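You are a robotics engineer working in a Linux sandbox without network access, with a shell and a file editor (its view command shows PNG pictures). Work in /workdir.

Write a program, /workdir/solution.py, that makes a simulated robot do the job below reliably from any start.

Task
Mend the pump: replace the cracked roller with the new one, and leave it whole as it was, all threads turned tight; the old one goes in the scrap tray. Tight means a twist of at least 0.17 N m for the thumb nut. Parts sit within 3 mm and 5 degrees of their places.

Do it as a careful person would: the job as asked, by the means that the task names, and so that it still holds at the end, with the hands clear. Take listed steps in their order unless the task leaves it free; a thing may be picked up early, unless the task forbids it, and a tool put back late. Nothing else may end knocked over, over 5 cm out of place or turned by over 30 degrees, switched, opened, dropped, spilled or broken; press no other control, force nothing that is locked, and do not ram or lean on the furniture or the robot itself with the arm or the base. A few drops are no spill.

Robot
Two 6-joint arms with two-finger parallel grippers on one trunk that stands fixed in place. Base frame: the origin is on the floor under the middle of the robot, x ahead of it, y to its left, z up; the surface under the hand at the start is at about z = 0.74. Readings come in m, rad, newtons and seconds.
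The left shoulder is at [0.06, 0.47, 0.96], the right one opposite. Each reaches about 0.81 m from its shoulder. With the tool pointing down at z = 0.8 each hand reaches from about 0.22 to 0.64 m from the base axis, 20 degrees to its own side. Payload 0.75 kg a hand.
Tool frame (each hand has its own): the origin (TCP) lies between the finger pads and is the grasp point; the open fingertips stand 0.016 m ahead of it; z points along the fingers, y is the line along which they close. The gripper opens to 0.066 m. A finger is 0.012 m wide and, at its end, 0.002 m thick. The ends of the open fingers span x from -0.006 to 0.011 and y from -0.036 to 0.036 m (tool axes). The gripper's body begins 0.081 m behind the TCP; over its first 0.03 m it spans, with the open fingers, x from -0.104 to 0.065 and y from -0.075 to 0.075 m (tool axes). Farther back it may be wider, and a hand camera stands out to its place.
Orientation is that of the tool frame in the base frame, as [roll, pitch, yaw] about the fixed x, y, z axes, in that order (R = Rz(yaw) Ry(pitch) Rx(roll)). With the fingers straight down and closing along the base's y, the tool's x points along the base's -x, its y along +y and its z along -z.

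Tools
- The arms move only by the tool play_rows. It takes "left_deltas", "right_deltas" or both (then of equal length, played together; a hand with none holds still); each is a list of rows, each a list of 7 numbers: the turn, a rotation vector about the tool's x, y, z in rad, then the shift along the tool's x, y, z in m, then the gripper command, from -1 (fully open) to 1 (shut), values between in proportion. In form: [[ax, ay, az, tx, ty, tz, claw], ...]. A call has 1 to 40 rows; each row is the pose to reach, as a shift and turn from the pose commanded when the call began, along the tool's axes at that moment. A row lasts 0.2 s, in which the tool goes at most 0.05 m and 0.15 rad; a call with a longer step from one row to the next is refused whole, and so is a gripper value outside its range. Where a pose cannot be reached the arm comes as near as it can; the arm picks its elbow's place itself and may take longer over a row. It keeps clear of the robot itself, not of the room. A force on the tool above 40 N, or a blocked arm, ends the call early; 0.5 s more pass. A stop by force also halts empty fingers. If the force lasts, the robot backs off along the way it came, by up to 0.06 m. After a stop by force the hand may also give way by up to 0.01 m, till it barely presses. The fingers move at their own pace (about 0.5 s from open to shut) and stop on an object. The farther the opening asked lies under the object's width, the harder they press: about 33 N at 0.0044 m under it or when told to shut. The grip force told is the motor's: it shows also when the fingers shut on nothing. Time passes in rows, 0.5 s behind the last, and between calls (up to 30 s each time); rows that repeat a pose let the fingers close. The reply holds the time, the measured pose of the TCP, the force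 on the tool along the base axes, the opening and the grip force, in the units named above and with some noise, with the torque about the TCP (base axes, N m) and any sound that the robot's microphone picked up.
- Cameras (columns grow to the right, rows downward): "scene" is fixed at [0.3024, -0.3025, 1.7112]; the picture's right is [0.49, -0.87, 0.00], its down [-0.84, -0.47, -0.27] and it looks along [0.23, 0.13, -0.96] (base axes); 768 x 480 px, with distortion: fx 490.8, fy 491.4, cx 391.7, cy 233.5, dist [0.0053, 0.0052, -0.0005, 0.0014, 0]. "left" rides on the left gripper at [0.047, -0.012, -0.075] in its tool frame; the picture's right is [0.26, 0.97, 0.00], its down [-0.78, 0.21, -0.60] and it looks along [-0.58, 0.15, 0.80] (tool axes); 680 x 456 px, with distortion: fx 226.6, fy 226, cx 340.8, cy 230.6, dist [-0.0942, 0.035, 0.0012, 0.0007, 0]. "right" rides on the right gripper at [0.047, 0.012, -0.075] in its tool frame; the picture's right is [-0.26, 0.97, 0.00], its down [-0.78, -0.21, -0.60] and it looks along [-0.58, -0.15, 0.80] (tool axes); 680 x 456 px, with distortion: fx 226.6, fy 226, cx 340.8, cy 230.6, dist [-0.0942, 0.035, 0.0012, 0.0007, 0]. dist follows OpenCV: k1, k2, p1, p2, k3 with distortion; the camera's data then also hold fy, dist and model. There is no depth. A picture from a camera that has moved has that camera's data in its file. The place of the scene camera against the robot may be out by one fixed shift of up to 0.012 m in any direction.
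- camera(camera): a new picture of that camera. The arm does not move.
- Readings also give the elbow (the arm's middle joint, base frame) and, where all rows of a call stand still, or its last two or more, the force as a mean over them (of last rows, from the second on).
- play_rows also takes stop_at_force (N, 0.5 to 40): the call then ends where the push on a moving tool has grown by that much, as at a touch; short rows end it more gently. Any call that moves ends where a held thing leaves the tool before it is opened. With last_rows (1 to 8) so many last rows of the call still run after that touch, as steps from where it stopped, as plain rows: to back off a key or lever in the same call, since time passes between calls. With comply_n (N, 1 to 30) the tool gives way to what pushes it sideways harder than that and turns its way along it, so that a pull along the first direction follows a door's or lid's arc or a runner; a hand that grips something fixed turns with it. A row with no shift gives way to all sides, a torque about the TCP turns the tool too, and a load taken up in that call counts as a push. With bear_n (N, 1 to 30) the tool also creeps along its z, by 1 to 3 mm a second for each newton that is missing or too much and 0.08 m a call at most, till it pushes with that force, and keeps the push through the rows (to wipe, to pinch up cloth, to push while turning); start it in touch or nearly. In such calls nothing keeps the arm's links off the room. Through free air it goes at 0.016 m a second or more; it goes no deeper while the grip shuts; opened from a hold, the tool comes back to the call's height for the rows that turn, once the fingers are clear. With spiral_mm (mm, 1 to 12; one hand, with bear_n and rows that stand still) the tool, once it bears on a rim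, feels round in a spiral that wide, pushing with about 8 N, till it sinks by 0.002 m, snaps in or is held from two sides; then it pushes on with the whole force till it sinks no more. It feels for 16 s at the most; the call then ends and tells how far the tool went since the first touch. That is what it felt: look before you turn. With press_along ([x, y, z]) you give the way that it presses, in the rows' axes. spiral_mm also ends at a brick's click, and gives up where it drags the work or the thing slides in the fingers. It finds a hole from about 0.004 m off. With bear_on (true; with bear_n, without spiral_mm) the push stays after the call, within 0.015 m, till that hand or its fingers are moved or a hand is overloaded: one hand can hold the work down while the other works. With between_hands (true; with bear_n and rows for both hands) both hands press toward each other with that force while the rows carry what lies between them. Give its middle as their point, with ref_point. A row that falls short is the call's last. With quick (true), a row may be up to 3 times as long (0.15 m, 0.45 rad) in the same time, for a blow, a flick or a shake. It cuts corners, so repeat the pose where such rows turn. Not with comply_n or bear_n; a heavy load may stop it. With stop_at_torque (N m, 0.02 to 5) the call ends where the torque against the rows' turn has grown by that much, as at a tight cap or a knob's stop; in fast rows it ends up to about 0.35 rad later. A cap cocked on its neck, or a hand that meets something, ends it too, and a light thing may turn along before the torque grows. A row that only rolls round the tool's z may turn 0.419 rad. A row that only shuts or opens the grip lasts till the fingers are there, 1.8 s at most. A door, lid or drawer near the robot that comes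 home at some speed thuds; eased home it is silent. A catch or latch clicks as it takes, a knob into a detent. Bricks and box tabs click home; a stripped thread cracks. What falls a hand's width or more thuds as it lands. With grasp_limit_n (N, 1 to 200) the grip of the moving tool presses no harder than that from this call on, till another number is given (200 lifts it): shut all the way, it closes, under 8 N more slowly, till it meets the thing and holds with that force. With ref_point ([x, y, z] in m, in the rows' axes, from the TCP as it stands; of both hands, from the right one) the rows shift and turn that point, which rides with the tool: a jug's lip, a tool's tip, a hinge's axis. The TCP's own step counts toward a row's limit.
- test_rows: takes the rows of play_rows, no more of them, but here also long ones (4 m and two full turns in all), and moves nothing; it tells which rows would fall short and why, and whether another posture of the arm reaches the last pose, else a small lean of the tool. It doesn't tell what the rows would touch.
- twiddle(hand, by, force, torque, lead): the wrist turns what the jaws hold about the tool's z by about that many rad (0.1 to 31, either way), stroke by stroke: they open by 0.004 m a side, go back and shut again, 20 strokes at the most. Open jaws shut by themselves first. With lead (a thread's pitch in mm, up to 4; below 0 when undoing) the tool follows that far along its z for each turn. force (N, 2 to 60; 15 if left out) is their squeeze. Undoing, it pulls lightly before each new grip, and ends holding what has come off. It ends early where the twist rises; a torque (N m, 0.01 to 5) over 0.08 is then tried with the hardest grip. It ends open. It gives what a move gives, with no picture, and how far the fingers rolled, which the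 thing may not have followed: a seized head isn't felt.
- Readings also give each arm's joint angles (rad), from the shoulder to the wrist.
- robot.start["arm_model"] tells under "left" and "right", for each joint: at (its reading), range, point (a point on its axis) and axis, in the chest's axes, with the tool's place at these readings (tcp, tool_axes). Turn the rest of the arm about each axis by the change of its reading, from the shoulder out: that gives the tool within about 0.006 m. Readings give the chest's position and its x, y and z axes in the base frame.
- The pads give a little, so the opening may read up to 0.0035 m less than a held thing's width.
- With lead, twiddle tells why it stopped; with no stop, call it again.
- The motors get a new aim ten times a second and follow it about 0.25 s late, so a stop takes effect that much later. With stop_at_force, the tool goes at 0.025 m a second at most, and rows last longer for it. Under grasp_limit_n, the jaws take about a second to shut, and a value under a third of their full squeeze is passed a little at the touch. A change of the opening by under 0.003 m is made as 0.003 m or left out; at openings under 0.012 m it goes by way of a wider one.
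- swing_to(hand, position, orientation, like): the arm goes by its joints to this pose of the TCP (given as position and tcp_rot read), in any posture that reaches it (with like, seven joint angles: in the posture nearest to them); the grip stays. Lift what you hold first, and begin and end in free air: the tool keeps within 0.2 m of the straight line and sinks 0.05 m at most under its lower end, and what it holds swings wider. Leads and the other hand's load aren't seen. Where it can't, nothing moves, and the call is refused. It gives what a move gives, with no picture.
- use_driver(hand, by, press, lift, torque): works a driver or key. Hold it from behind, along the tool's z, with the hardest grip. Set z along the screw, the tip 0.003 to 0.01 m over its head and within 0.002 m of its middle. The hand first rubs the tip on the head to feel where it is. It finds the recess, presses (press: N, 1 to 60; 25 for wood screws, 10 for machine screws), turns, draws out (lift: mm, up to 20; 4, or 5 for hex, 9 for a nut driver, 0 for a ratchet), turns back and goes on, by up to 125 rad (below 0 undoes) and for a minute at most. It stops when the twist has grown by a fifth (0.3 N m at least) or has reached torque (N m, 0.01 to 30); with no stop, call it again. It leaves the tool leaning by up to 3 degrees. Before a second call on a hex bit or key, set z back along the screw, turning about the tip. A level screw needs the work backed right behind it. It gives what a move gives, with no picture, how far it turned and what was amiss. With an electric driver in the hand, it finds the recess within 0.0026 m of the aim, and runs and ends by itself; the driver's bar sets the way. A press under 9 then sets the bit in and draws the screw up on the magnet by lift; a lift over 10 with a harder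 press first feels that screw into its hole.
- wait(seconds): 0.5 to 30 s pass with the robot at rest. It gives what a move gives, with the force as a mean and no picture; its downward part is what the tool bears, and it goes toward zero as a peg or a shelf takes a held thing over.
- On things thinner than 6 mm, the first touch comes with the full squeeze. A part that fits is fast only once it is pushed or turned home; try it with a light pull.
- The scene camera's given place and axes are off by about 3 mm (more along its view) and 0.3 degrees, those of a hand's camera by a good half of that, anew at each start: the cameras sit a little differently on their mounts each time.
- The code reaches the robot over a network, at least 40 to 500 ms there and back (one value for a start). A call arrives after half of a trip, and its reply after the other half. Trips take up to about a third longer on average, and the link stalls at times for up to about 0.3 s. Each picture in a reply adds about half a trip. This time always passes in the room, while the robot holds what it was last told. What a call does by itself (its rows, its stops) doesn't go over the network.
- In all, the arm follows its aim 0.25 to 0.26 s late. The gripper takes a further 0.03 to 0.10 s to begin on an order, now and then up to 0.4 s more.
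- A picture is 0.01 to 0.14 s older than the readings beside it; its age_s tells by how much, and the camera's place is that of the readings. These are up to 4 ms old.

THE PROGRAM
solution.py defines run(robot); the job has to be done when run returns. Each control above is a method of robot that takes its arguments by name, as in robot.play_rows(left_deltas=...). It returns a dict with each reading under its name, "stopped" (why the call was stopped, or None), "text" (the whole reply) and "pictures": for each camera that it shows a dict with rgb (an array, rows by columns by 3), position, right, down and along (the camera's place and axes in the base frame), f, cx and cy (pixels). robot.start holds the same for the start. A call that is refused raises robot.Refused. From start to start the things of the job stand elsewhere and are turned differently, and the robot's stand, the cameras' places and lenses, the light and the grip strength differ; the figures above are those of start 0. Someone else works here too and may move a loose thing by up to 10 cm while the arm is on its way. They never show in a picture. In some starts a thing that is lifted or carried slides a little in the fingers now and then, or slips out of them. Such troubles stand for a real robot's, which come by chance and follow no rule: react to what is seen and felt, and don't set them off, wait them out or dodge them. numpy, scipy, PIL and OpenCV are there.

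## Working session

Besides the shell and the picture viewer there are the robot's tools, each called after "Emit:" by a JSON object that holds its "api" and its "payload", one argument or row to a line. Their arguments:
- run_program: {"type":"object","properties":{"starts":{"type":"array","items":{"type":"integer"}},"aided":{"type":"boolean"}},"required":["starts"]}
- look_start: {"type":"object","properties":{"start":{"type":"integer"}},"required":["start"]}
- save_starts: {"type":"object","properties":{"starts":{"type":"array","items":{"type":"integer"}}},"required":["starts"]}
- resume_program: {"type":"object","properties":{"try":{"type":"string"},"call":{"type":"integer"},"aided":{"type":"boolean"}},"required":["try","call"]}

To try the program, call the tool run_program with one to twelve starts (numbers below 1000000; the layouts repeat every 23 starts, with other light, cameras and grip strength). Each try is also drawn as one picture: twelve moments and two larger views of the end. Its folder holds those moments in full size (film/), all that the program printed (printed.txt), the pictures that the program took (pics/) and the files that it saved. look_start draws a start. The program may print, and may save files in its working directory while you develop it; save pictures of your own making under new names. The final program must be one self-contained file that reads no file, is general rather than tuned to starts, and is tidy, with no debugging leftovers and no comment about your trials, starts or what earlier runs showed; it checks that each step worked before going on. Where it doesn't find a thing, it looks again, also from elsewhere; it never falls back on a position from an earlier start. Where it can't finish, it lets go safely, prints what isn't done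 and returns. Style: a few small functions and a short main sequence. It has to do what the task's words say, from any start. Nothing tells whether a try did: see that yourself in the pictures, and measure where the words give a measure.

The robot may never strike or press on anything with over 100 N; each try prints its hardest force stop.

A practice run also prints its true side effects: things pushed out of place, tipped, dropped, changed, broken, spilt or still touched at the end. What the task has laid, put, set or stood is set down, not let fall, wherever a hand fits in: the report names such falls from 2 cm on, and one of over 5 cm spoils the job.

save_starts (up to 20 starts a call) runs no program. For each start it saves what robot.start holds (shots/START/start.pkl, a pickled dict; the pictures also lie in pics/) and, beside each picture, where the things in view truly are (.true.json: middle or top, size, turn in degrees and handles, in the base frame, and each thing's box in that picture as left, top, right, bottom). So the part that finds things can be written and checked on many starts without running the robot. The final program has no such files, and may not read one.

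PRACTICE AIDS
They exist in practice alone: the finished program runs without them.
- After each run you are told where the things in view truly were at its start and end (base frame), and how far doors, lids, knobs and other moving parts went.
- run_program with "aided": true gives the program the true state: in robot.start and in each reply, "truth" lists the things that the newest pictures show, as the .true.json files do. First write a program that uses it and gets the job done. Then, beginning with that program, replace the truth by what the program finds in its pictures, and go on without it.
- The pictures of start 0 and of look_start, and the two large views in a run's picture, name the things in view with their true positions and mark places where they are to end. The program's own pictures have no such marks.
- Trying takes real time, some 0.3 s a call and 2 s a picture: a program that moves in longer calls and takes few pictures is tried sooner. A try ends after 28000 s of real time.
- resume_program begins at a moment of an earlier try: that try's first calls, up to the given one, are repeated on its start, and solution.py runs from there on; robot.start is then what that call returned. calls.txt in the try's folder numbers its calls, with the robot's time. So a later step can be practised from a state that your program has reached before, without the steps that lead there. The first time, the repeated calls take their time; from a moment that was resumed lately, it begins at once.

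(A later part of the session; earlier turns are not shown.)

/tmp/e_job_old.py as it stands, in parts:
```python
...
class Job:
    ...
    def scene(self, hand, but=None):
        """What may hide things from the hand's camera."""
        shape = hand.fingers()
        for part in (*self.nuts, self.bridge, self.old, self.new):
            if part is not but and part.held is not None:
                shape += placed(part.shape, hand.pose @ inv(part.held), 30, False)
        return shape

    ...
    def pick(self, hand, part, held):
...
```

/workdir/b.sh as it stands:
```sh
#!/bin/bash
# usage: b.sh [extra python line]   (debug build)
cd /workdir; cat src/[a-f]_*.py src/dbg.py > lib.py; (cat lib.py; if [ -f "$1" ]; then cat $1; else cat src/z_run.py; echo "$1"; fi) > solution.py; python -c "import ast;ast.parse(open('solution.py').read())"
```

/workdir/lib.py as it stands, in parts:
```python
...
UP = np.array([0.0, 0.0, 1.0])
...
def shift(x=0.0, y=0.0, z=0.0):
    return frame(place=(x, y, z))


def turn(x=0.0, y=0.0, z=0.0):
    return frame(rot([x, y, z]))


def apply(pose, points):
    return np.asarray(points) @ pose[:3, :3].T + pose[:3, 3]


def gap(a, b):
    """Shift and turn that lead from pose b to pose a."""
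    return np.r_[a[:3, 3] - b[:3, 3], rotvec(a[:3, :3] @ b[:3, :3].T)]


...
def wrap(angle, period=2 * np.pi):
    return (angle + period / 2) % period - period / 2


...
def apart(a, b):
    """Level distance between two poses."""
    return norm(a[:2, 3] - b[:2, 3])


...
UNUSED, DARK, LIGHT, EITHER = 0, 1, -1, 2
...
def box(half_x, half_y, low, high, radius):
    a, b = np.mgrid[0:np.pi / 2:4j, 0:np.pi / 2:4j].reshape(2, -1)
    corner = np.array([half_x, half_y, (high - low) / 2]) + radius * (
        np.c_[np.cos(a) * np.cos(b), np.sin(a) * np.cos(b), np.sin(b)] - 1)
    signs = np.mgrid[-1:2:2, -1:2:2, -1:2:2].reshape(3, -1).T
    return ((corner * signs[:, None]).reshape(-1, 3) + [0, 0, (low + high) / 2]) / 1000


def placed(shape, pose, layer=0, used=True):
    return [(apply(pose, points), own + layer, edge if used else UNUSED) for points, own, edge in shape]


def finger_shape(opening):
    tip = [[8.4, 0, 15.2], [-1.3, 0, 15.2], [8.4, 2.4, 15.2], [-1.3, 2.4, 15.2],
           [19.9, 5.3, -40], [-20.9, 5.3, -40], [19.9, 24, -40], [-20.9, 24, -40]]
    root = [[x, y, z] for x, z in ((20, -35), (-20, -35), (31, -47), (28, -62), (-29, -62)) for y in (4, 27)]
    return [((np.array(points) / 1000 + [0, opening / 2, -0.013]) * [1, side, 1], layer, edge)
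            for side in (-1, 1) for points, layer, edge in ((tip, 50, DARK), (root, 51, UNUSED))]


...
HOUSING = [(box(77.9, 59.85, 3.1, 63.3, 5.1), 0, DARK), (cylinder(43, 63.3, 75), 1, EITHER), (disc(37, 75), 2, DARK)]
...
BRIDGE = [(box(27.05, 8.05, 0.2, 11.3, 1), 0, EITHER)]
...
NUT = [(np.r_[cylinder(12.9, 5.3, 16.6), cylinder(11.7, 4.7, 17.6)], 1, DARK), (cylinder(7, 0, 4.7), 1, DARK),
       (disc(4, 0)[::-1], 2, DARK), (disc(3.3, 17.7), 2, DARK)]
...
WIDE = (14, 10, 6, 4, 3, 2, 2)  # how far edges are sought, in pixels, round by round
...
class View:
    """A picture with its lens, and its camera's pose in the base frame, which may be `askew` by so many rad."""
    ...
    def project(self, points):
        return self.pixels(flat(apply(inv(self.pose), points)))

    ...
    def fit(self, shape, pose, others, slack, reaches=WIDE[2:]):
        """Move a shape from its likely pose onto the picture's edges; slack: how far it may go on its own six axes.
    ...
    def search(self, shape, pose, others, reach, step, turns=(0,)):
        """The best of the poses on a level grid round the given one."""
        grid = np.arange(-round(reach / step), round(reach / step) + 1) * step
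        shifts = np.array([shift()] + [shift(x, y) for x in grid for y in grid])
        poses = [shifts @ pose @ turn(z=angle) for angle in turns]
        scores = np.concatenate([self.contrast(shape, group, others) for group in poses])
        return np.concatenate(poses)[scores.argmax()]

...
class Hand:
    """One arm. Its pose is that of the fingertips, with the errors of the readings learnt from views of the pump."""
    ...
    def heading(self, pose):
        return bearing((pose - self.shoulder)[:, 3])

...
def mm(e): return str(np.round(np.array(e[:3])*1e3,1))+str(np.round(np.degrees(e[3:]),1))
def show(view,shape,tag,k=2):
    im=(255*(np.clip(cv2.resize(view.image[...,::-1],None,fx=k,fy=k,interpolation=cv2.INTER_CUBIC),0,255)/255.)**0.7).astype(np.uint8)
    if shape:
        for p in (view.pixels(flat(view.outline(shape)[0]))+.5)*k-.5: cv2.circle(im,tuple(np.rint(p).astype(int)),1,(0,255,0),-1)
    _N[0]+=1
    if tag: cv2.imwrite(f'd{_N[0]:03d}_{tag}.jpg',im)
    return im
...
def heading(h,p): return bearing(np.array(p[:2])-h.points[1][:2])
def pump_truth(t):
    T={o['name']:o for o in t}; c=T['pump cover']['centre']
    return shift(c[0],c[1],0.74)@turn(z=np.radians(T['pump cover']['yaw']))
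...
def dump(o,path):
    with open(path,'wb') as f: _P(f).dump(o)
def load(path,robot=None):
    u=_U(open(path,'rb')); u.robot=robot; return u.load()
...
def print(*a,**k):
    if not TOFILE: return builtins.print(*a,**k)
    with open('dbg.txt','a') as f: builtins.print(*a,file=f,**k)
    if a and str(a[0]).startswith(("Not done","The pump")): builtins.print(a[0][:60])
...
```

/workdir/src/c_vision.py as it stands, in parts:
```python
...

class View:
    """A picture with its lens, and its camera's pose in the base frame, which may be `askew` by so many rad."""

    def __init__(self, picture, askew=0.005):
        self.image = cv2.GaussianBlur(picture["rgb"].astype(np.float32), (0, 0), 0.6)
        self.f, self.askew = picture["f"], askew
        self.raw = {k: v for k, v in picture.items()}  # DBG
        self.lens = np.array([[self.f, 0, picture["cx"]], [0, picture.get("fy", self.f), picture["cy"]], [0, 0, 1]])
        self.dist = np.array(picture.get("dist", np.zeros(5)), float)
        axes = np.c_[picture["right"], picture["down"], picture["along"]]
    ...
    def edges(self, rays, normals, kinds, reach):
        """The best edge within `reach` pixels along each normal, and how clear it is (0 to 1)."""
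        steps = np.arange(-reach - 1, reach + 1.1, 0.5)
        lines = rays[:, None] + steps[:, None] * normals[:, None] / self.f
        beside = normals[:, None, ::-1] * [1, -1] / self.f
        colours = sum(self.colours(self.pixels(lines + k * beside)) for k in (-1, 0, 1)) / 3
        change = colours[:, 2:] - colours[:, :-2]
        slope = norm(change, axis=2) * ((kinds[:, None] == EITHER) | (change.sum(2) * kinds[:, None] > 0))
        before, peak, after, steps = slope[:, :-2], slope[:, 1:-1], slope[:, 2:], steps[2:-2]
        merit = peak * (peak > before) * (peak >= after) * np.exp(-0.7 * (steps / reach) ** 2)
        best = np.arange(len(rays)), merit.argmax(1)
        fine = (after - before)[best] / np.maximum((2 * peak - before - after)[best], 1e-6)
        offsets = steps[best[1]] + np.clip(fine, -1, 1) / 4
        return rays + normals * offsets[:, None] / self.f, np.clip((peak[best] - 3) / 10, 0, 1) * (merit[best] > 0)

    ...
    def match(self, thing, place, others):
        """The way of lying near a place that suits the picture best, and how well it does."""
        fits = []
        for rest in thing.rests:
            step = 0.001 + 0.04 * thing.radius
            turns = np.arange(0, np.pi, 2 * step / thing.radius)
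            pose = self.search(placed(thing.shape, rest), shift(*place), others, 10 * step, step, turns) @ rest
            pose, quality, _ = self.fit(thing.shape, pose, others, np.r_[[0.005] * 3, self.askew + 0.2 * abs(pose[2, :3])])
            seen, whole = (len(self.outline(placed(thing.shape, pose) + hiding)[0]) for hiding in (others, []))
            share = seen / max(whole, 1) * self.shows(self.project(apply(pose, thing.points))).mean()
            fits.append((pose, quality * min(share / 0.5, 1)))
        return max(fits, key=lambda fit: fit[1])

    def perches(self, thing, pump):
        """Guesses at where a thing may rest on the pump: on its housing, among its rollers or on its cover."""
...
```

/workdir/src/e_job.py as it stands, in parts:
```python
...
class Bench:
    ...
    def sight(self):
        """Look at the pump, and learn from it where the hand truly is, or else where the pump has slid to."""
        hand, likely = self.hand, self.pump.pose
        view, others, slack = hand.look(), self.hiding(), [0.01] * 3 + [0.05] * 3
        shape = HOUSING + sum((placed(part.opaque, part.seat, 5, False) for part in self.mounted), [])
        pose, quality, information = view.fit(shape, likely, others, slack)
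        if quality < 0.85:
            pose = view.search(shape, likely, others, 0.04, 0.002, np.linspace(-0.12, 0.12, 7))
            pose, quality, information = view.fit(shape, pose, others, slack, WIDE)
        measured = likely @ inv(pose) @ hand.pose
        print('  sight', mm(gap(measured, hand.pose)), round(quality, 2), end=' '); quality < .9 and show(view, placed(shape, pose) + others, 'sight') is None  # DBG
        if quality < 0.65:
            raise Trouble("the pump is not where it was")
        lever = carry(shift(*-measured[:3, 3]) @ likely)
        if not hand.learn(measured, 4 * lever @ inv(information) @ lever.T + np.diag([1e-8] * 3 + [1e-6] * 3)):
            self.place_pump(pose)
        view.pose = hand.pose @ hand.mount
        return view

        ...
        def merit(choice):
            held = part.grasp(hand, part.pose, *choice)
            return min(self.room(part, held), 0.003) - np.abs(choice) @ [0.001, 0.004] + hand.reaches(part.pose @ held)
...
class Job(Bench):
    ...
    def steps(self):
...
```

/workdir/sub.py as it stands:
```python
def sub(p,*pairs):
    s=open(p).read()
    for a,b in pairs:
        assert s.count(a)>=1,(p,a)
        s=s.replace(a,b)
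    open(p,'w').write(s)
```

View /workdir/v/m.png

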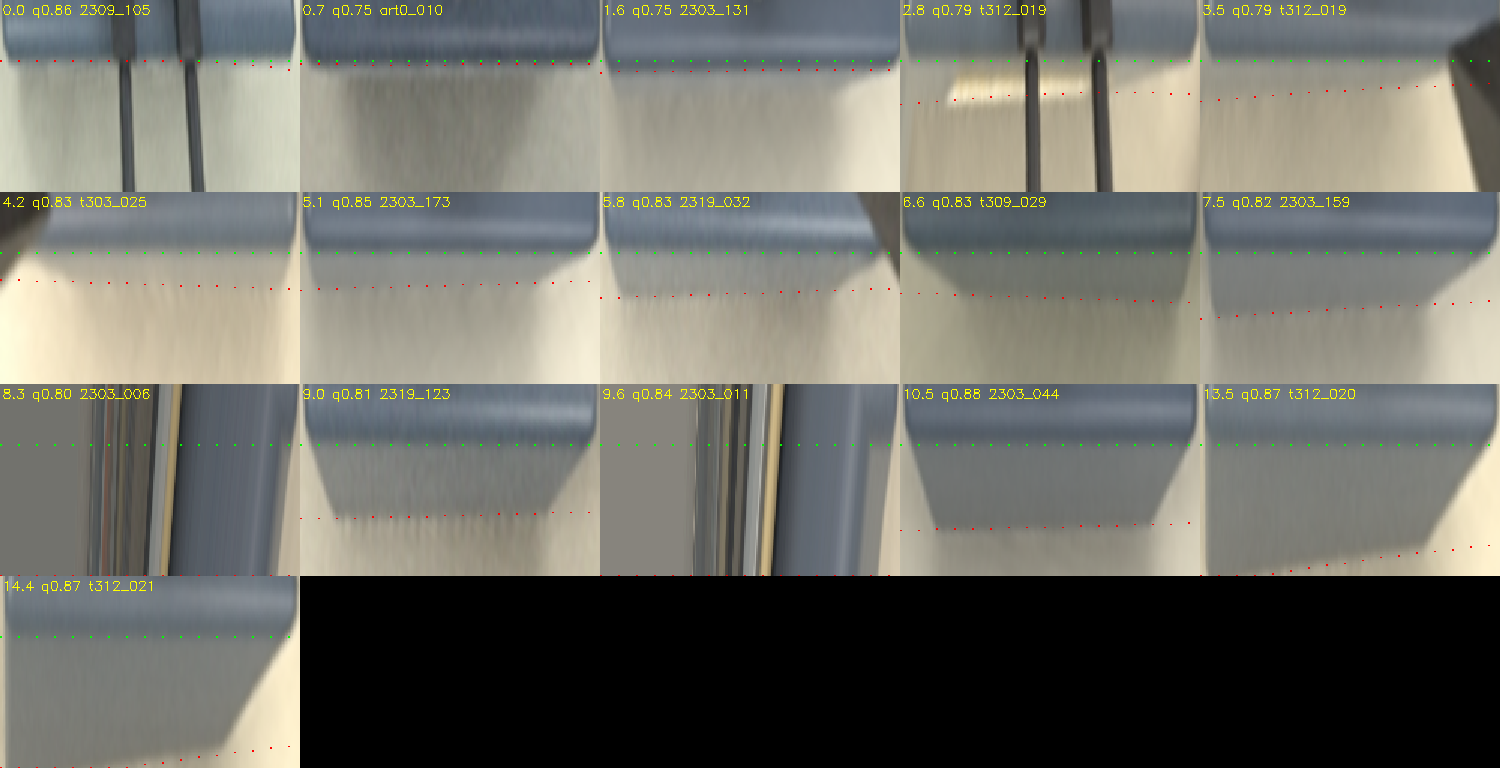

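```bash
cd /workdir && cat > t44.py <<'E'
from lib import *
import glob,sys
def housing(camera,lim=0.13):
    points=HOUSING[0][0]; rim=points.max(0)-UP*0.005
    slope=(abs(camera)-rim)/(camera-rim)[2]
    slope*= (slope>0)&(slope<lim)
    return [(points-np.sign(camera)*slope*(points*camera>0)*(rim-points)[:,2:].clip(0),0,DARK)]+HOUSING[1:]
masks=placed(BRIDGE,shift(z=.0944),5,False)+placed(NUT,shift(.0611,0,.114),5,False)+placed(NUT,shift(-.0611,0,.114),5,False)
if __name__=='__main__':
  R=[]
  for f in sorted(glob.glob('keep/ent/*')):
    name,n,raw,vp,likely,pose,others,tr,pump=load(f)
    if raw['rgb'].shape[1]!=680 or apart(vp,pump)>0.16: continue
    v=View(raw); v.pose=vp
    c=apply(inv(pump),vp[:3,3])
    sl=(abs(c)-[.0779,.05985,0])[:2]/(c[2]-.058)
    if not ((sl>0)&(sl<.25)).any(): continue
    s=sl[(sl>0)].min()
    out=[]
    for sh in (HOUSING,housing(c,.25)):
        p,q,_=v.fit(sh+masks,pump,others,[.01]*3+[.05]*3)
        tips=vp@shift(z=.1)
        out.append((q,gap(pump@inv(p)@tips,tips)))
    R.append((s,f,sl,out))
  R.sort(key=lambda r:r[0]); last=-1
  for s,f,sl,out in R:
    if s-last<.003: continue
    last=s
    print(f[13:-4],np.round(sl,2),*[f'| {q:.2f} {mm(e)}' for q,e in out])
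E
python t44.py
```

```text
start2309_092 [-0.16  0.  ] | 0.93 [ 0.  -0.   0.1][0. 0. 0.] | 0.93 [ 0.  -0.   0.1][0. 0. 0.]
start2309_105 [-0.13  0.  ] | 0.93 [ 0.7 -0.4 -0. ][-0.   0.4 -0.3] | 0.94 [ 0.5 -0.4 -0. ][ 0.   0.3 -0.3]
start312_018 [ 0.01 -0.01] | 0.93 [0.2 2.8 0.3][-0.4 -0.8  0.9] | 0.96 [1.1 1.5 0.2][ 0.4 -0.2  0.9]
start2303_171 [ 0.02 -0.08] | 0.93 [ 0.5 -0.2  0.7][0.4 0.1 0.2] | 0.94 [ 0.4  0.5 -0. ][-0.3  0.   0.2]
start0_015 [ 0.02 -0.32] | 0.95 [ 0.1 -0.9  0.6][ 0.2 -0.4 -0.4] | 0.98 [ 0.2 -0.8 -0.2][-0.1 -0.3 -0.6]
start0_013 [ 0.02 -0.31] | 0.96 [ 0.2 -1.6 -0.1][ 0.5 -0.1 -0.3] | 0.97 [-0.1 -1.1 -1.2][-0.2 -0.3 -0.4]
start2309_074 [ 0.04 -0.09] | 0.83 [ 0.3 -0.8  3. ][-1.   0.2  0.5] | 0.96 [-0.3 -1.   0. ][-0.1  0.1  0.5]
start2304_019 [-0.38  0.04] | 0.00 [0. 0. 0.][-0.  0.  0.] | 0.00 [0. 0. 0.][-0.  0.  0.]
start2309_075 [ 0.04 -0.08] | 0.82 [-0.6 -0.2  3. ][-1.   0.1  0.1] | 0.95 [-1.3 -0.3 -0.2][-0.1  0.   0.2]
start2319_075 [-0.04  0.05] | 0.00 [0. 0. 0.][0. 0. 0.] | 0.00 [0. 0. 0.][0. 0. 0.]
start2303_126 [-0.63  0.05] | 0.41 [-5.   3.   2.8][-1.1 -3.4  1.4] | 0.45 [-7.2  4.3  4. ][-2.3 -3.8  0.1]
start312_040 [0.23 0.06] | 0.41 [ 0.3  2.1 -2.2][-0.5 -1.9 -1.4] | 0.42 [-0.4  1.9 -0.9][-0.3 -1.6 -0.9]
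start312_019 [0.07 0.06] | 0.85 [ 1.3  1.  -0.8][-0.6  0.8 -0.1] | 0.96 [ 0.4  0.5 -0.1][-0.1  0.1 -0. ]
start2303_123 [-0.66  0.07] | 0.34 [-6.3  4.1  3.4][-2.5 -3.5 -0.7] | 0.34 [-5.7  3.9  3.3][-2.3 -2.9 -0.8]
start2309_029 [ 0.07 -0.18] | 1.00 [0.  1.4 0.1][-0.1 -0.3 -0.4] | 1.00 [0.3 1.2 0.4][ 0.2  0.  -0.4]
start2303_135 [ 0.07 -0.11] | 0.74 [ 0.5 -4.7  1.1][ 2.1  0.1 -0.1] | 0.89 [-0.  -0.2 -2.3][-1.1 -0.2  0.1]
start2303_137 [ 0.08 -0.11] | 0.72 [ 0.7 -4.3  0.9][ 2.1  0.3 -0.1] | 0.86 [-0.5  0.2 -2.6][-1.3 -0.4  0.2]
start303_025 [ 0.08 -0.13] | 0.96 [-0.4 -0.2 -0.4][ 0.2 -0.4 -0.3] | 0.97 [-0.4 -0.1 -0.2][-0.  -0.3 -0.3]
start2319_018 [ 0.09 -0.19] | 0.84 [ 0.4  0.2 -0.3][ 0.4  0.5 -0.7] | 0.99 [ 0.4  0.2 -0.3][ 0.4  0.5 -0.7]
start2319_014 [ 0.09 -0.19] | 0.82 [ 0.1  0.6 -0.5][ 0.5  0.6 -0.6] | 0.97 [ 0.   0.6 -0.4][ 0.4  0.5 -0.5]
start2319_017 [ 0.1  -0.19] | 0.83 [ 0.5 -0.  -0.3][ 0.4  0.5 -0.9] | 0.98 [ 0.5 -0.  -0.3][ 0.4  0.5 -0.9]
start2304_026 [-0.2   0.11] | 0.00 [0. 0. 0.][0. 0. 0.] | 0.00 [0. 0. 0.][0. 0. 0.]
start2319_032 [ 0.12 -0.15] | 0.89 [-0.3  0.2 -0.7][-0.3 -0.2 -0.1] | 0.90 [-0.2  0.2 -0.2][-0.3 -0.  -0.2]
start2319_010 [-0.03  0.12] | 0.00 [ 0. -0.  0.][0. 0. 0.] | 0.00 [ 0. -0.  0.][0. 0. 0.]
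start2303_125 [-0.57  0.13] | 0.45 [3.2 1.1 1. ][ 0.2 -0.6  3. ] | 0.47 [ 6.3 -0.  -0.3][1.  1.7 2.7]
start2303_159 [ 0.13 -0.11] | 0.95 [-0.6  1.9 -0.5][-1.1 -0.4  0.1] | 0.93 [-0.6  0.7  0.5][ 0.  -0.3  0. ]
start2303_122 [-0.55  0.14] | 0.31 [ 2.6 -0.9 -1. ][1.3 0.2 2.7] | 0.34 [ 2.7 -0.8 -1.1][1.3 0.1 2.7]
start2303_160 [ 0.14 -0.09] | 0.94 [-0.6  1.8 -0.2][-0.8 -0.3 -0. ] | 0.92 [-0.3  0.9  0.5][-0.2 -0.1  0. ]
start303_021 [ 0.15 -0.36] | 0.81 [ 0.3  0.1 -0.2][-0.2 -0.3 -0.4] | 0.98 [ 0.2  0.1 -0.1][-0.2 -0.4 -0.4]
start309_012 [ 0.15 -0.23] | 0.87 [-0.   0.7 -0.3][-0.7  0.2 -0.2] | 0.92 [-0.3  0.5  0.1][-0.4 -0.1 -0.1]
start309_014 [ 0.15 -0.23] | 0.91 [-0.2  1.1 -0.8][-0.9  0.2 -0.3] | 0.92 [-0.5  0.9 -0.3][-0.5 -0.1 -0.3]
start325_033 [-0.26  0.16] | 0.88 [ 1.2  1.1 -0.6][-0.2  0.1  0.5] | 0.88 [ 1.2  1.1 -0.6][-0.2  0.1  0.5]
start2309_080 [ 0.18 -0.24] | 0.85 [-2.2  1.  -0.7][ 0.1  0.2 -0.1] | 0.98 [-2.3  0.9 -0.6][ 0.1  0.1 -0.1]
start2319_125 [ 0.18 -0.31] | 0.94 [-0.2  1.  -0.2][-0.1 -0.3 -0.2] | 0.94 [-0.  1. -0.][-0.1 -0.1 -0.2]
start2319_112 [ 0.19 -0.33] | 0.99 [-0.2 -0.1 -0.1][ 0.  -0.1 -0.3] | 1.00 [-0.  0.  0.][-0.  -0.  -0.3]
start2319_124 [ 0.19 -0.31] | 0.95 [ 0.1  0.8 -0.2][-0.  -0.3 -0.1] | 0.94 [0.3 0.8 0. ][-0.1 -0.  -0.2]
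start2319_126 [ 0.2  -0.36] | 0.95 [ 0.1  1.  -0. ][-0.  -0.1  0. ] | 0.95 [0.2 1.  0.1][-0.1 -0.  -0. ]
start2303_097 [-0.25  0.2 ] | 0.92 [ 1.3 -0.2  1. ][-0.1 -0.2  0.5] | 0.93 [ 1.3 -0.2  1. ][-0.1 -0.2  0.5]
start2303_095 [-0.26  0.2 ] | 0.92 [0.9 0.1 0.1][-0.  -0.1  0.5] | 0.92 [0.9 0.1 0.1][-0.  -0.1  0.5]
start2303_103 [-0.25  0.21] | 0.93 [ 1.4  0.3 -0.1][-0.  -0.1  0.7] | 0.93 [ 1.4  0.3 -0.1][-0.  -0.1  0.7]
start2303_106 [-0.26  0.22] | 0.93 [ 3.1  1.3 -0.2][-0.1 -0.1  1.6] | 0.93 [ 3.1  1.3 -0.2][-0.1 -0.1  1.6]
start2304_035 [ 0.22 -0.11] | 0.00 [0. 0. 0.][0. 0. 0.] | 0.00 [0. 0. 0.][0. 0. 0.]
start2304_018 [ 0.22 -0.1 ] | 0.00 [0. 0. 0.][0. 0. 0.] | 0.00 [0. 0. 0.][0. 0. 0.]
start2303_007 [-0.37  0.23] | 0.94 [ 2.9  0.9 -0.5][-0.2  0.4  0.5] | 0.93 [ 3.   0.9 -0.5][-0.2  0.4  0.5]
start2303_019 [-0.34  0.23] | 0.93 [ 5.   2.7 -0.7][-0.2  0.5  1.7] | 0.93 [ 5.1  2.7 -0.8][-0.2  0.5  1.7]
start2303_011 [-0.35  0.24] | 0.94 [ 2.9  1.1 -0.6][-0.1  0.4  0.5] | 0.94 [ 3.   1.1 -0.6][-0.1  0.4  0.5]
start2303_027 [-0.32  0.24] | 0.41 [ 1.6 -0.3 -0.3][0.8 0.1 0.8] | 0.41 [ 1.5 -0.4 -0.4][0.8 0.1 0.8]
start2303_021 [-0.34  0.24] | 0.94 [ 5.5  3.  -0.4][-0.1  0.5  1.9] | 0.93 [ 5.5  3.  -0.5][-0.1  0.5  1.9]
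```

```bash
cd /workdir && cat > t45.py <<'E'
from t44 import *
TOP=[(box(77.9, 59.85, 53.1, 63.3, 5.1), 0, DARK)]+HOUSING[1:]
P=HOUSING[0][0]
TOP2=[(P[P[:,2]>.05], 0, DARK)]+HOUSING[1:]
R=[]
for f in sorted(glob.glob('keep/ent/*')):
    name,n,raw,vp,likely,pose,others,tr,pump=load(f)
    if raw['rgb'].shape[1]!=680 or apart(vp,pump)>0.2: continue
    v=View(raw); v.pose=vp
    c=apply(inv(pump),vp[:3,3])
    sl=(abs(c)-[.0779,.05985,0])[:2]/(c[2]-.058)
    if not (sl>0).any(): continue
    s=sl.max()
    out=[]
    for sh in (HOUSING,housing(c,.2),TOP2):
        p,q,_=v.fit(sh+masks,pump,others,[.01]*3+[.05]*3)
        tips=vp@shift(z=.1)
        out.append((q,gap(pump@inv(p)@tips,tips)))
    if max(o[0] for o in out)>.7: R.append((s,f,sl,out))
R.sort(key=lambda r:r[0]); last=-1
for s,f,sl,out in R:
    if s-last<.012: continue
    last=s
    print(f[18:-4],np.round(sl,2),*[f'| {q:.2f} {mm(e)}' for q,e in out])
E
python t45.py | sed -E 's/ +/ /g; s/\[ /[/g'
```

```text
2309_092 [-0.16 0. ] | 0.93 [0. -0. 0.1][0. 0. 0.] | 0.93 [0. -0. 0.1][0. 0. 0.] | 0.93 [0. -0. 0.1][0. 0. 0.]
2303_171 [0.02 -0.08] | 0.93 [0.5 -0.2 0.7][0.4 0.1 0.2] | 0.94 [0.4 0.5 -0. ][-0.3 0. 0.2] | 0.94 [0.3 0.9 -0.4][-0.7 -0.1 0.2]
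2309_074 [0.04 -0.09] | 0.83 [0.3 -0.8 3. ][-1. 0.2 0.5] | 0.96 [-0.3 -1. 0. ][-0.1 0.1 0.5] | 0.96 [-0.3 -1. -0. ][-0.1 0.1 0.5]
2309_035 [0.06 -0.06] | 0.87 [1.6 0.8 0.2][0.3 -0.1 -0.6] | 0.90 [1.8 0.8 0.4][0.4 -0. -0.6] | 0.90 [1.7 0.8 0.4][0.4 -0. -0.6]
2303_135 [0.07 -0.11] | 0.74 [0.5 -4.7 1.1][2.1 0.1 -0.1] | 0.89 [-0. -0.2 -2.3][-1.1 -0.2 0.1] | 0.89 [-0.2 1.1 -3.3][-2.1 -0.3 0.2]
2319_018 [0.09 -0.19] | 0.84 [0.4 0.2 -0.3][0.4 0.5 -0.7] | 0.99 [0.4 0.2 -0.3][0.4 0.5 -0.7] | 0.99 [0.4 0.1 -0.3][0.4 0.5 -0.7]
2319_032 [0.12 -0.15] | 0.89 [-0.3 0.2 -0.7][-0.3 -0.2 -0.1] | 0.90 [-0.2 0.2 -0.2][-0.3 -0. -0.2] | 0.90 [-0.2 0.2 -0.2][-0.3 -0. -0.2]
2303_159 [0.13 -0.11] | 0.95 [-0.6 1.9 -0.5][-1.1 -0.4 0.1] | 0.93 [-0.6 0.7 0.5][0. -0.3 0. ] | 0.94 [-0.6 1.6 -0.2][-0.8 -0.4 0.1]
2303_151 [0.14 -0.1 ] | 0.94 [-3. 9.8 -2.5][-3.8 -1.2 -0. ] | 0.43 [-4.2 2.7 -2.4][-2.4 -2.6 -0.1] | 0.42 [-4.1 1.9 -1.2][-1.6 -2.5 -0.2]
2303_152 [0.16 -0.09] | 0.93 [-2.8 9.9 -2.4][-3.8 -1.1 -0. ] | 0.42 [-4.8 5.3 -1.8][-2.1 -2.6 -0.1] | 0.91 [-2.9 9.2 -2.1][-3.4 -1.2 0. ]
2309_080 [0.18 -0.24] | 0.85 [-2.2 1. -0.7][0.1 0.2 -0.1] | 0.98 [-2.3 0.9 -0.6][0.1 0.1 -0.1] | 0.98 [-2.3 0.9 -0.6][0.1 0.1 -0.1]
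2319_126 [0.2 -0.36] | 0.95 [0.1 1. -0. ][-0. -0.1 0. ] | 0.95 [0.2 1. 0.1][-0.1 -0. -0. ] | 0.95 [0.1 1. 0.1][-0.1 -0. -0. ]
2303_102 [-0.25 0.21] | 0.94 [0.9 0.1 0.1][-0.1 -0.1 0.5] | 0.94 [0.9 0.1 0.1][-0.1 -0.1 0.5] | 0.93 [0.9 0.1 0.1][-0.1 -0.1 0.5]
2303_098 [-0.25 0.22] | 0.93 [0.8 -0. -0.1][-0.1 -0.1 0.5] | 0.93 [0.8 -0. -0.1][-0.1 -0.1 0.5] | 0.92 [0.8 -0. -0.1][-0.1 -0.1 0.5]
2303_019 [-0.34 0.23] | 0.93 [5. 2.7 -0.7][-0.2 0.5 1.7] | 0.93 [5. 2.7 -0.7][-0.2 0.5 1.7] | 0.93 [5.1 2.7 -0.8][-0.2 0.5 1.7]
2303_017 [-0.34 0.25] | 0.93 [4.8 2.7 -1.3][-0.2 0.4 1.7] | 0.93 [4.8 2.7 -1.3][-0.2 0.4 1.7] | 0.93 [4.9 2.7 -1.4][-0.2 0.5 1.8]
2303_113 [-0.26 0.26] | 0.94 [6. 2.5 -0.1][-0.1 -0.1 2.9] | 0.94 [6. 2.5 -0.1][-0.1 -0.1 2.9] | 0.94 [6. 2.5 -0.1][-0.1 -0.1 2.9]
2319_078 [-0.17 0.28] | 0.97 [0.7 0.7 -0.5][0.3 1.1 0.1] | 0.97 [0.7 0.7 -0.5][0.3 1.1 0.1] | 0.97 [0.7 0.7 -0.5][0.3 1.1 0.1]
312_028 [0.29 -0.06] | 0.95 [4. 1.6 -0.1][-0.2 -0.2 -1.8] | 0.95 [4. 1.6 -0.1][-0.2 -0.2 -1.8] | 0.95 [4.1 1.4 0.1][-0. -0.1 -1.9]
2319_047 [-0.19 0.62] | 0.95 [0.2 1.4 0. ][-0. -0.1 0. ] | 0.95 [0.2 1.4 0. ][-0. -0.1 0. ] | 0.77 [0.2 1. -0.2][-0.1 -0.1 0.1]
2319_009 [-0.82 1.24] | 0.94 [0.4 0.8 -1.5][-0.3 -0.3 -0.1] | 0.94 [0.4 0.8 -1.5][-0.3 -0.3 -0.1] | 0.77 [0.5 -0.2 -2. ][-0.4 -0.3 0.1]
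2319_074 [-0.9 1.33] | 0.82 [0.8 0.1 -1.2][-0.1 -0.1 -0.2] | 0.82 [0.8 0.1 -1.2][-0.1 -0.1 -0.2] | 0.66 [0.9 -0.4 -1.5][-0.2 -0.2 -0.1]
2319_085 [-0.98 2.12] | 0.95 [0.5 0.4 -0.3][-0.3 -0.1 0.3] | 0.95 [0.5 0.4 -0.3][-0.3 -0.1 0.3] | 0.71 [-1.3 1.7 0.5][-0. 0. 0.2]
2319_086 [-1.17 2.59] | 0.75 [0.6 0.5 -0.5][-0.1 0. 0.3] | 0.75 [0.6 0.5 -0.5][-0.1 0. 0.3] | 0.66 [6.3 -2.5 -1.7][-0.3 -0.1 0.4]
```

```bash
cd /workdir && cat > t46.py <<'E'
# dataset of high looks at the pump, with the camera pose as told
from lib import *
import glob,json,pickle
from PIL import Image
os.makedirs('keep/hi',exist_ok=True)
class R: pass
n=0
for d in sorted(glob.glob('keep/[pq]2*')):
    lay=int(d[-4:])%23
    st=pickle.load(open(f'shots/{lay}/start.pkl','rb')); r=R(); r.start=st
    T=json.load(open(glob.glob(f'shots/{lay}/pics/*scene.true.json')[0]))
    T=T['things'] if isinstance(T,dict) and 'things' in T else T
    try: pump=pump_truth(T)
    except Exception as e: print(d,lay,'no pump',e); continue
    H={s:Hand(r,s) for s in ('left','right')}
    k=0
    for f in sorted(glob.glob(d+'/*t.json')):
        side=f.split('_')[-1][:-5]; pic=json.load(open(f))
        if pic['position'][2]<.96 or '000_' in f: continue
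        pic['rgb']=np.array(Image.open(f[:-4]+'png').convert('RGB')); v=View(pic)
        tips=v.pose@inv(H[side].mount)
        if abs(wrap(H[side].heading(tips)-H[side].heading(pump)))>.07 or apart(tips,pump)>.25: continue
        sh=finger_shape(.066)
        p,q,_=v.fit(sh,v.search(sh,tips,[],.006,.001),[],[.005]*3+[1e-4]*3)
        if q<.7: continue
        dump((pic,pump,placed(sh,p,used=False),tips),f'keep/hi/{d[-5:]}_{f.split("/")[-1][:-5]}.pkl'); k+=1
    print(d,lay,k)
E
python t46.py
```

```text
keep/p2301 1 6
keep/p2303 3 8
keep/p2304 4 5
keep/p2308 8 7
keep/p2309 9 9
keep/p2310 10 4
keep/p2313 13 5
keep/p2314 14 4
keep/p2317 17 4
keep/p2318 18 4
keep/p2319 19 8
keep/p2321 21 5
keep/q2303 3 9
keep/q2304 4 15
keep/q2308 8 11
keep/q2309 9 4
keep/q2319 19 9
```

```bash
cd /workdir && cat > t47.py <<'E'
from t44 import *
import time
slack=[.01]*3+[.05]*3
def old(v,likely,others,new=False):
    shape=(housing(apply(inv(likely),v.pose[:3,3]),.25) if new else HOUSING)+masks
    pose,q,_=v.fit(shape,likely,others,slack)
    if q<.85:
        pose=v.search(shape,likely,others,.04,.002,np.linspace(-.12,.12,7))
        pose,q,_=v.fit(shape,pose,others,slack,WIDE)
    return pose,q,0
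def shp(v,pose): return housing(apply(inv(pose),v.pose[:3,3]),.25)+masks
def new(v,likely,others):
    best=v.fit(shp(v,likely),likely,others,slack); k=0
    for tip in (0,0),(.05,0),(-.05,0),(0,.05),(0,-.05):
        if best[1]>.85: break
        k+=1
        pose=v.search(shp(v,likely),likely@turn(*tip),others,.04,.002,np.linspace(-.12,.12,7))
        for r in (WIDE,WIDE[2:]):
            fit=v.fit(shp(v,pose),pose,others,slack,r); pose=fit[0]
        best=max(best,fit,key=lambda f:f[1])
    return best[0],best[1],k
if __name__=='__main__':
  for f in sorted(glob.glob('keep/hi/*'))[int(sys.argv[1])::2]:
    pic,pump,others,tips=load(f); v=View(pic)
    out=[old(v,pump,others),old(v,pump,others,1),new(v,pump,others)]
    e=[gap(pump@inv(o[0])@tips,tips) for o in out]
    if min(o[1] for o in out)<.85 or out[2][2]>1: print(f[8:-4],*[f'| {o[1]:.2f} {o[2]} {mm(x)}' for o,x in zip(out,e)],flush=True)
E
(python t47.py 0 > v/a.txt & python t47.py 1 > v/b.txt; wait); sort v/a.txt v/b.txt | sed -E 's/ +/ /g; s/\[ /[/g'
```

```text
p2303_027_right | 0.82 0 [-1.2 -11.1 1.8][-0.4 4.8 -1.5] | 0.82 0 [-1.2 -11.1 1.8][-0.4 4.8 -1.5] | 0.83 5 [0.6 -12.6 -0.2][0.5 5.3 -1.4]
p2308_022_left | 0.64 0 [-1.3 1.6 6. ][3.5 0.8 0.4] | 0.84 0 [-1.1 4.2 1.4][2. -0.3 -0.7] | 0.86 2 [-0.9 4.8 0.5][1.5 -0.3 -0.8]
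p2308_034_left | 0.70 0 [-0.6 2. 5.4][3.1 0.8 0.2] | 0.88 0 [0.1 4.3 1.5][1.9 0.1 -0.8] | 0.88 1 [-0.7 4.9 0.4][1.5 -0.3 -0.8]
p2313_021_left | 0.95 0 [-0.9 -6.3 2.6][-1.7 -1.8 -1.5] | 0.94 0 [-0.7 -6.6 2.8][-1.5 -1.7 -1.5] | 0.94 4 [-0.8 -6.6 2.8][-1.5 -1.7 -1.5]
p2314_020_left | 0.76 0 [1.5 -3.8 -1. ][1.5 -1.9 0.4] | 0.93 0 [2.8 -1.7 -2.7][0.2 -1.4 0.4] | 0.92 1 [2.8 -1.6 -2.7][0.2 -1.4 0.4]
q2303_027_right | 0.82 0 [-1.1 -11.5 1.6][-0.4 4.8 -1.5] | 0.82 0 [-1.1 -11.5 1.6][-0.4 4.8 -1.5] | 0.83 5 [0.6 -13. -0.3][0.5 5.3 -1.4]
q2308_022_left | 0.63 0 [-0.5 2.2 5.7][3.2 0.9 0.3] | 0.84 0 [-1.2 4.1 1.3][1.9 -0.4 -0.7] | 0.85 1 [-0.8 4.7 0.5][1.5 -0.3 -0.8]
q2308_035_left | 0.62 0 [-1.1 1.8 5.7][3.3 0.8 0.3] | 0.86 0 [-0.5 4.3 1.5][1.9 0. -0.8] | 0.88 1 [-1.2 4.7 0.2][1.5 -0.4 -0.8]
q2308_048_left | 0.68 0 [-0.9 2.5 5.4][2.9 0.8 0.1] | 0.86 0 [-0.3 4.3 1.5][1.9 0.1 -0.8] | 0.87 1 [-1.1 4.6 0.4][1.5 -0.4 -0.8]
q2308_061_left | 0.61 0 [-0.6 2.3 5.6][3.2 0.9 0.2] | 0.85 0 [-0.1 4.4 1.6][1.9 0.1 -0.8] | 0.86 1 [-0.8 4.6 0.5][1.6 -0.3 -0.8]
q2308_074_left | 0.67 0 [-1. 2.7 5.2][2.9 0.7 0.1] | 0.85 0 [-0.1 4.6 1.6][1.9 0.1 -0.8] | 0.87 1 [-0.8 4.9 0.5][1.6 -0.3 -0.8]
```

```bash
cd /workdir && cat > t48.py <<'E'
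from t47 import *
ims=[]
for f in ('p2303_027_right','q2308_022_left'):
    pic,pump,others,tips=load(f'keep/hi/{f}.pkl'); v=View(pic)
    p,q,_=new(v,pump,others); print(apply(inv(p),v.pose[:3,3]))
    im=show(v,placed(shp(v,p),p)+others,None,3); c=(v.project(apply(p,UP*.06))*3).astype(int)
    x=np.clip(c[0]-380,0,2040-760); ims.append(im[:760,x:x+760])
cv2.imwrite('v/m.png',np.hstack(ims))
E
python t48.py
```

```text
[ 0.0846 -0.1197  0.265 ]
[-0.0996 -0.073   0.2612]
```

View /workdir/v/m.png

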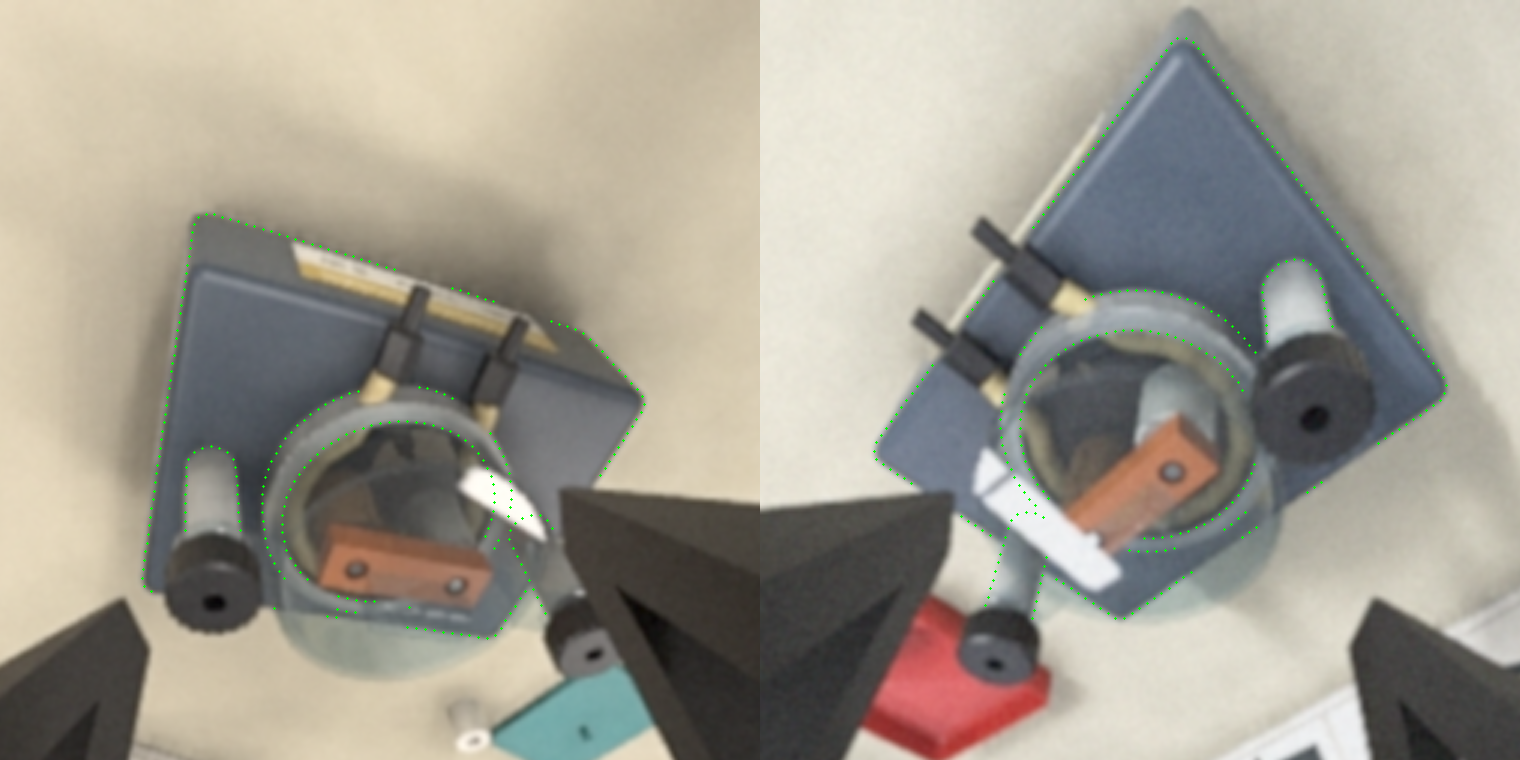

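```bash
cd /workdir && cat > t49.py <<'E'
from t44 import *
slack=[.01]*3+[.05]*3
P=HOUSING[0][0]
TOP2=[(P[P[:,2]>.05], 0, DARK)]+HOUSING[1:]
def go(v,likely,others,shape):
    shape=shape+masks
    pose,q,_=v.fit(shape,likely,others,slack)
    if q<.85:
        pose=v.search(shape,likely,others,.04,.002,np.linspace(-.12,.12,7))
        pose,q,_=v.fit(shape,pose,others,slack,WIDE)
    return pose,q
for f in sorted(glob.glob('keep/hi/*'))[int(sys.argv[1])::2]:
    pic,pump,others,tips=load(f); v=View(pic); c=apply(inv(pump),v.pose[:3,3])
    sl=(abs(c)-[.0779,.05985,0])[:2]/(c[2]-.058)
    if sl.max()<.2: continue
    out=[go(v,pump,others,s) for s in (housing(c,.2),housing(c,9),TOP2)]
    e=[gap(pump@inv(o[0])@tips,tips) for o in out]
    print(f'{sl.max():.2f} {sl.min():.2f}',f[8:-4],*[f'| {o[1]:.2f} {mm(x)}' for o,x in zip(out,e)],flush=True)
E
(python t49.py 0 > v/a.txt & python t49.py 1 > v/b.txt; wait); sort v/a.txt v/b.txt | sed -E 's/ +/ /g; s/\[ /[/g'
```

```text
0.22 -0.02 p2318_022_left | 0.88 [2.9 -0.3 -1. ][0.2 -1. 0.6] | 0.74 [0.3 1.2 -1.4][-0.6 -2.2 0.7] | 0.88 [2.9 -0.7 -0.7][0.3 -0.9 0.7]
0.22 -0.11 q2304_082_right | 0.97 [-1.2 2.6 -0.4][-0.2 -1.4 1.6] | 0.92 [-2.1 1.2 -2.5][0.7 -2. 1.6] | 0.96 [-1.1 2.4 -0.1][-0.1 -1.3 1.7]
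0.22 -0.11 q2304_241_right | 0.97 [-1.2 2.2 -0.5][-0. -1.5 1.7] | 0.92 [-2.2 0.8 -2.4][0.7 -2.1 1.7] | 0.97 [-1. 2.1 -0.1][-0.1 -1.3 1.7]
0.22 -0.12 q2304_136_right | 0.97 [-0.7 2.4 -0.5][-0.1 -1.4 1.7] | 0.93 [-1.7 0.7 -2.5][0.7 -2. 1.7] | 0.97 [-0.5 2.2 -0.1][-0.1 -1.2 1.7]
0.22 -0.12 q2304_189_right | 0.96 [-1.4 2.5 -0.4][-0.1 -1.5 1.6] | 0.92 [-2.4 1.2 -2.5][0.6 -2. 1.6] | 0.96 [-1.2 2.2 -0. ][-0.1 -1.3 1.7]
0.22 0.05 p2314_020_left | 0.85 [2.7 -1.4 -3.1][0.1 -1.5 0.3] | 0.83 [4.3 -2.7 -0.1][1. -0.4 0.4] | 0.93 [2.7 -1.7 -2.7][0.2 -1.4 0.4]
0.25 -0.22 p2313_021_left | 0.95 [-0.9 -6.3 2.6][-1.7 -1.8 -1.5] | 0.76 [-2. -3.6 1.2][-3. -2.5 -1.5] | 0.94 [-0.7 -6.6 2.9][-1.5 -1.7 -1.5]
0.27 -0.17 p2317_022_left | 0.86 [-0.1 -3.4 5.1][-0.7 -1.7 -0.4] | 0.73 [3.3 -5.7 6.1][0.4 -0.1 -0.3] | 0.91 [0.1 -3.7 5.3][-0.5 -1.6 -0.3]
0.30 -0.03 q2303_027_right | 0.82 [-1.1 -11.5 1.6][-0.4 4.8 -1.5] | 0.67 [-3.3 -10.1 -1.5][-0.6 3.2 -1.4] | 0.91 [0.6 -12.7 -0. ][0.4 5.4 -1.5]
0.30 -0.20 p2309_025_left | 0.92 [2.5 -0.8 -4.2][1.6 -1.3 -2.4] | 0.72 [2.2 2.4 -6.2][-0.2 -1.6 -2.4] | 0.92 [2.4 -1.2 -4. ][1.8 -1.3 -2.3]
0.30 -0.20 q2309_026_left | 0.92 [2.5 -1.1 -3.9][1.6 -1.3 -2.4] | 0.72 [0.8 2.4 -4.7][-0.1 -2.1 -2.4] | 0.91 [2.5 -1.5 -3.6][1.8 -1.2 -2.4]
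0.31 -0.03 p2303_027_right | 0.82 [-1.2 -11.1 1.8][-0.4 4.8 -1.5] | 0.68 [-3.1 -10. -1.3][-0.6 3.2 -1.3] | 0.91 [0.4 -12.4 -0. ][0.4 5.3 -1.5]
0.32 0.02 p2321_022_left | 0.90 [-3.6 0.6 7.5][-6.1 3.9 2.4] | 0.66 [0.1 -10.8 12.7][-0.6 5.6 3. ] | 0.88 [-3.6 -0.8 8. ][-5.6 4. 2.5]
0.55 -0.15 p2309_272_right | 0.95 [-1.7 -0.2 -0.4][-1.1 -0.5 -2.3] | 0.84 [0.6 -0. 3.4][-1.3 0.9 -2.4] | 0.80 [-1.2 -0.4 0.3][-1.1 -0.2 -2.3]
0.55 -0.16 p2309_345_right | 0.96 [-1.5 -0.2 -0.2][-1.1 -0.4 -2.4] | 0.84 [-4.6 -3.3 -6. ][0.4 -2.4 -2.1] | 0.83 [-0.7 -0.9 0.2][-1. -0.1 -2.1]
0.56 -0.16 p2309_420_right | 0.94 [-1.1 -0.7 -0.1][-1. -0.3 -2.2] | 0.82 [-4.3 -3.7 -6.2][0.5 -2.4 -2. ] | 0.80 [-0.8 -0.8 0.3][-0.9 -0.1 -2.2]
0.59 -0.09 p2304_022_left | 0.97 [-1.1 1.3 1.9][-0.3 0.1 1.8] | 0.81 [-4.7 4.3 -3.5][-2.1 -2.1 1.7] | 0.78 [-1.2 1.3 1.6][-0.4 0. 1.9]
0.59 -0.09 q2304_022_left | 0.97 [-1.1 1.4 2.2][-0.1 0.2 1.8] | 0.81 [-5.1 5.5 -2.8][-2.3 -2. 1.6] | 0.79 [-1.3 1.3 2.1][-0.2 0.1 1.9]
0.71 0.41 q2303_313_left | 0.96 [-4.9 -5.9 -0.9][0.9 -3.7 0.8] | 0.76 [2.7 -3.4 -14.7][-1.1 -4.5 -0.3] | 0.73 [-2.8 7.3 -0.4][-0.6 -3.1 -0.7]
0.78 0.33 p2308_311_right | 0.95 [0.7 7.1 -4.9][1.2 -3.5 4.2] | 0.82 [1.5 4.7 -16.7][2.4 -5.6 4.8] | 0.78 [1.2 7.6 -4.7][1.2 -3.4 4.2]
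0.83 -0.12 q2309_305_right | 0.90 [-2.4 -0.7 0. ][-0.9 -0.3 -2.3] | 0.76 [-6. -4.7 -11.1][0.9 -2.9 -2. ] | 0.73 [-1.9 -1.2 -0.4][-0.9 -0.3 -2.2]
0.84 -0.27 p2313_387_right | 0.91 [-4.2 14.8 0.4][2.3 -1.1 -5.2] | 0.75 [-9.1 12.6 -11.3][4.3 -3.9 -5.4] | 0.73 [-4.6 15.5 -0.2][2.3 -1.3 -5.4]
0.90 -0.33 p2301_398_left | 0.91 [2.9 2.3 -4.5][1.2 0.2 -2.7] | 0.77 [-0.5 7.4 -16.8][-1.4 -2.3 -2.9] | 0.73 [2.5 2.4 -4. ][1.2 0.3 -2.6]
```

```bash
cd /workdir && cp -r src src_v044 && python - <<'E'
from sub import sub
sub('src/b_shapes.py',("""NUT = [""","""TOP = [(box(77.9, 59.85, 53.1, 63.3, 5.1), 0, DARK)] + HOUSING[1:]  # seen from above, the housing's sides mirror the table
NUT = ["""))
sub('src/e_job.py',("""        shape = HOUSING + sum((placed(part.opaque, part.seat, 5, False) for part in self.mounted), [])
        pose, quality, information = view.fit(shape, likely, others, slack)
        if quality < 0.85:
            pose = view.search(shape, likely, others, 0.04, 0.002, np.linspace(-0.12, 0.12, 7))
            pose, quality, information = view.fit(shape, pose, others, slack, WIDE)
""","""        shapes = [sum((placed(part.opaque, part.seat, 5, False) for part in self.mounted), body) for body in (TOP, HOUSING)]
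        fits = [view.fit(shape, likely, others, slack) for shape in shapes]
        for shape in shapes:
            if best(fits)[1] < 0.85:
                pose = view.search(shape, likely, others, 0.04, 0.002, np.linspace(-0.12, 0.12, 7))
                fits.append(view.fit(shape, pose, others, slack, WIDE))
        pose, quality, information = best(fits)
        shape = shapes[[f[1] for f in fits].index(quality) % 2]; print('  ', np.round([f[1] for f in fits], 2), end='')  # DBG
"""))
sub('src/c_vision.py',("""class View:
""","""def best(fits):
    return max(fits, key=lambda fit: fit[1])


class View:
"""),("        return max(fits, key=lambda fit: fit[1])\n\n    def perches","        return best(fits)\n\n    def perches"),
("""        best = np.arange(len(rays)), merit.argmax(1)
        fine = (after - before)[best] / np.maximum((2 * peak - before - after)[best], 1e-6)
        offsets = steps[best[1]] + np.clip(fine, -1, 1) / 4
        return rays + normals * offsets[:, None] / self.f, np.clip((peak[best] - 3) / 10, 0, 1) * (merit[best] > 0)""",
"""        pick = np.arange(len(rays)), merit.argmax(1)
        fine = (after - before)[pick] / np.maximum((2 * peak - before - after)[pick], 1e-6)
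        offsets = steps[pick[1]] + np.clip(fine, -1, 1) / 4
        return rays + normals * offsets[:, None] / self.f, np.clip((peak[pick] - 3) / 10, 0, 1) * (merit[pick] > 0)"""))
E
./b.sh ""; grep -n "find\|Trouble\|CHECK" runs/044_start2304/dbg.txt | head -40 | cut -c1-140; ls keep/q2304 | grep png | head -30 | tr '\n' ' '
```

```text
3: find pump 4 0.88 [ 466.9 -137.7  742.4][-0.  -0.1 54.3]
7: find scrap tray 1 1.0 [ 638.  -372.5  742.5][ 0.  -0.  69.9]
8: find spares board 1 0.94 [574.1 166.  741.7][ -0.    0.1 176.8]
9:== CHECKPOINT 1 call 15 t 23.3
11: find new roller 1 0.87 [625.6 129.5 750.7][70.8 66.9 66.9]
12: find new roller 2 0.95 [626.  130.5 750.9][71.  66.5 66.5]
14:Trouble: the new roller is not where it should be.
18: find new roller 0 0 0
19: find new roller 0 0 0
20: find new roller 1 0.0 0.0
21: find new roller 0 0 0
22: find new roller 0 0 0
23: find new roller 0 0 0
24: find new roller 0 0 0
25: find new roller 0 0 0
26: find new roller 0 0 0
27: find new roller 0 0 0
28: find new roller 0 0 0
29: find new roller 0 0 0
30: find new roller 1 0.0 0.0
31: find new roller 0 0 0
32: find new roller 0 0 0
33: find new roller 0 0 0
34: find new roller 0 0 0
35:Trouble: the new roller is nowhere to be seen.
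39: find new roller 0 0 0
40: find new roller 0 0 0
41: find new roller 1 0.0 0.0
42: find new roller 0 0 0
43: find new roller 0 0 0
44: find new roller 0 0 0
45: find new roller 0 0 0
46: find new roller 0 0 0
47: find new roller 0 0 0
48: find new roller 0 0 0
49: find new roller 0 0 0
50: find new roller 0 0 0
51: find new roller 1 0.0 0.0
52: find new roller 0 0 0
53: find new roller 0 0 0
000_left.png 000_right.png 000_scene.png 002_left.png 004_right.png 007_scene.png 011_right.png 013_right.png 016_scene.png 018_scene.png 022_left.png 025_left.png 027_left.png 030_left.png 031_scene.png 040_right.png 044_left.png 046_scene.png 049_left.png 053_right.png 055_right.png 060_left.png 063_left.png 065_left.png 068_left.png 070_left.png 073_left.png 075_left.png 078_left.png 082_right.png 
```

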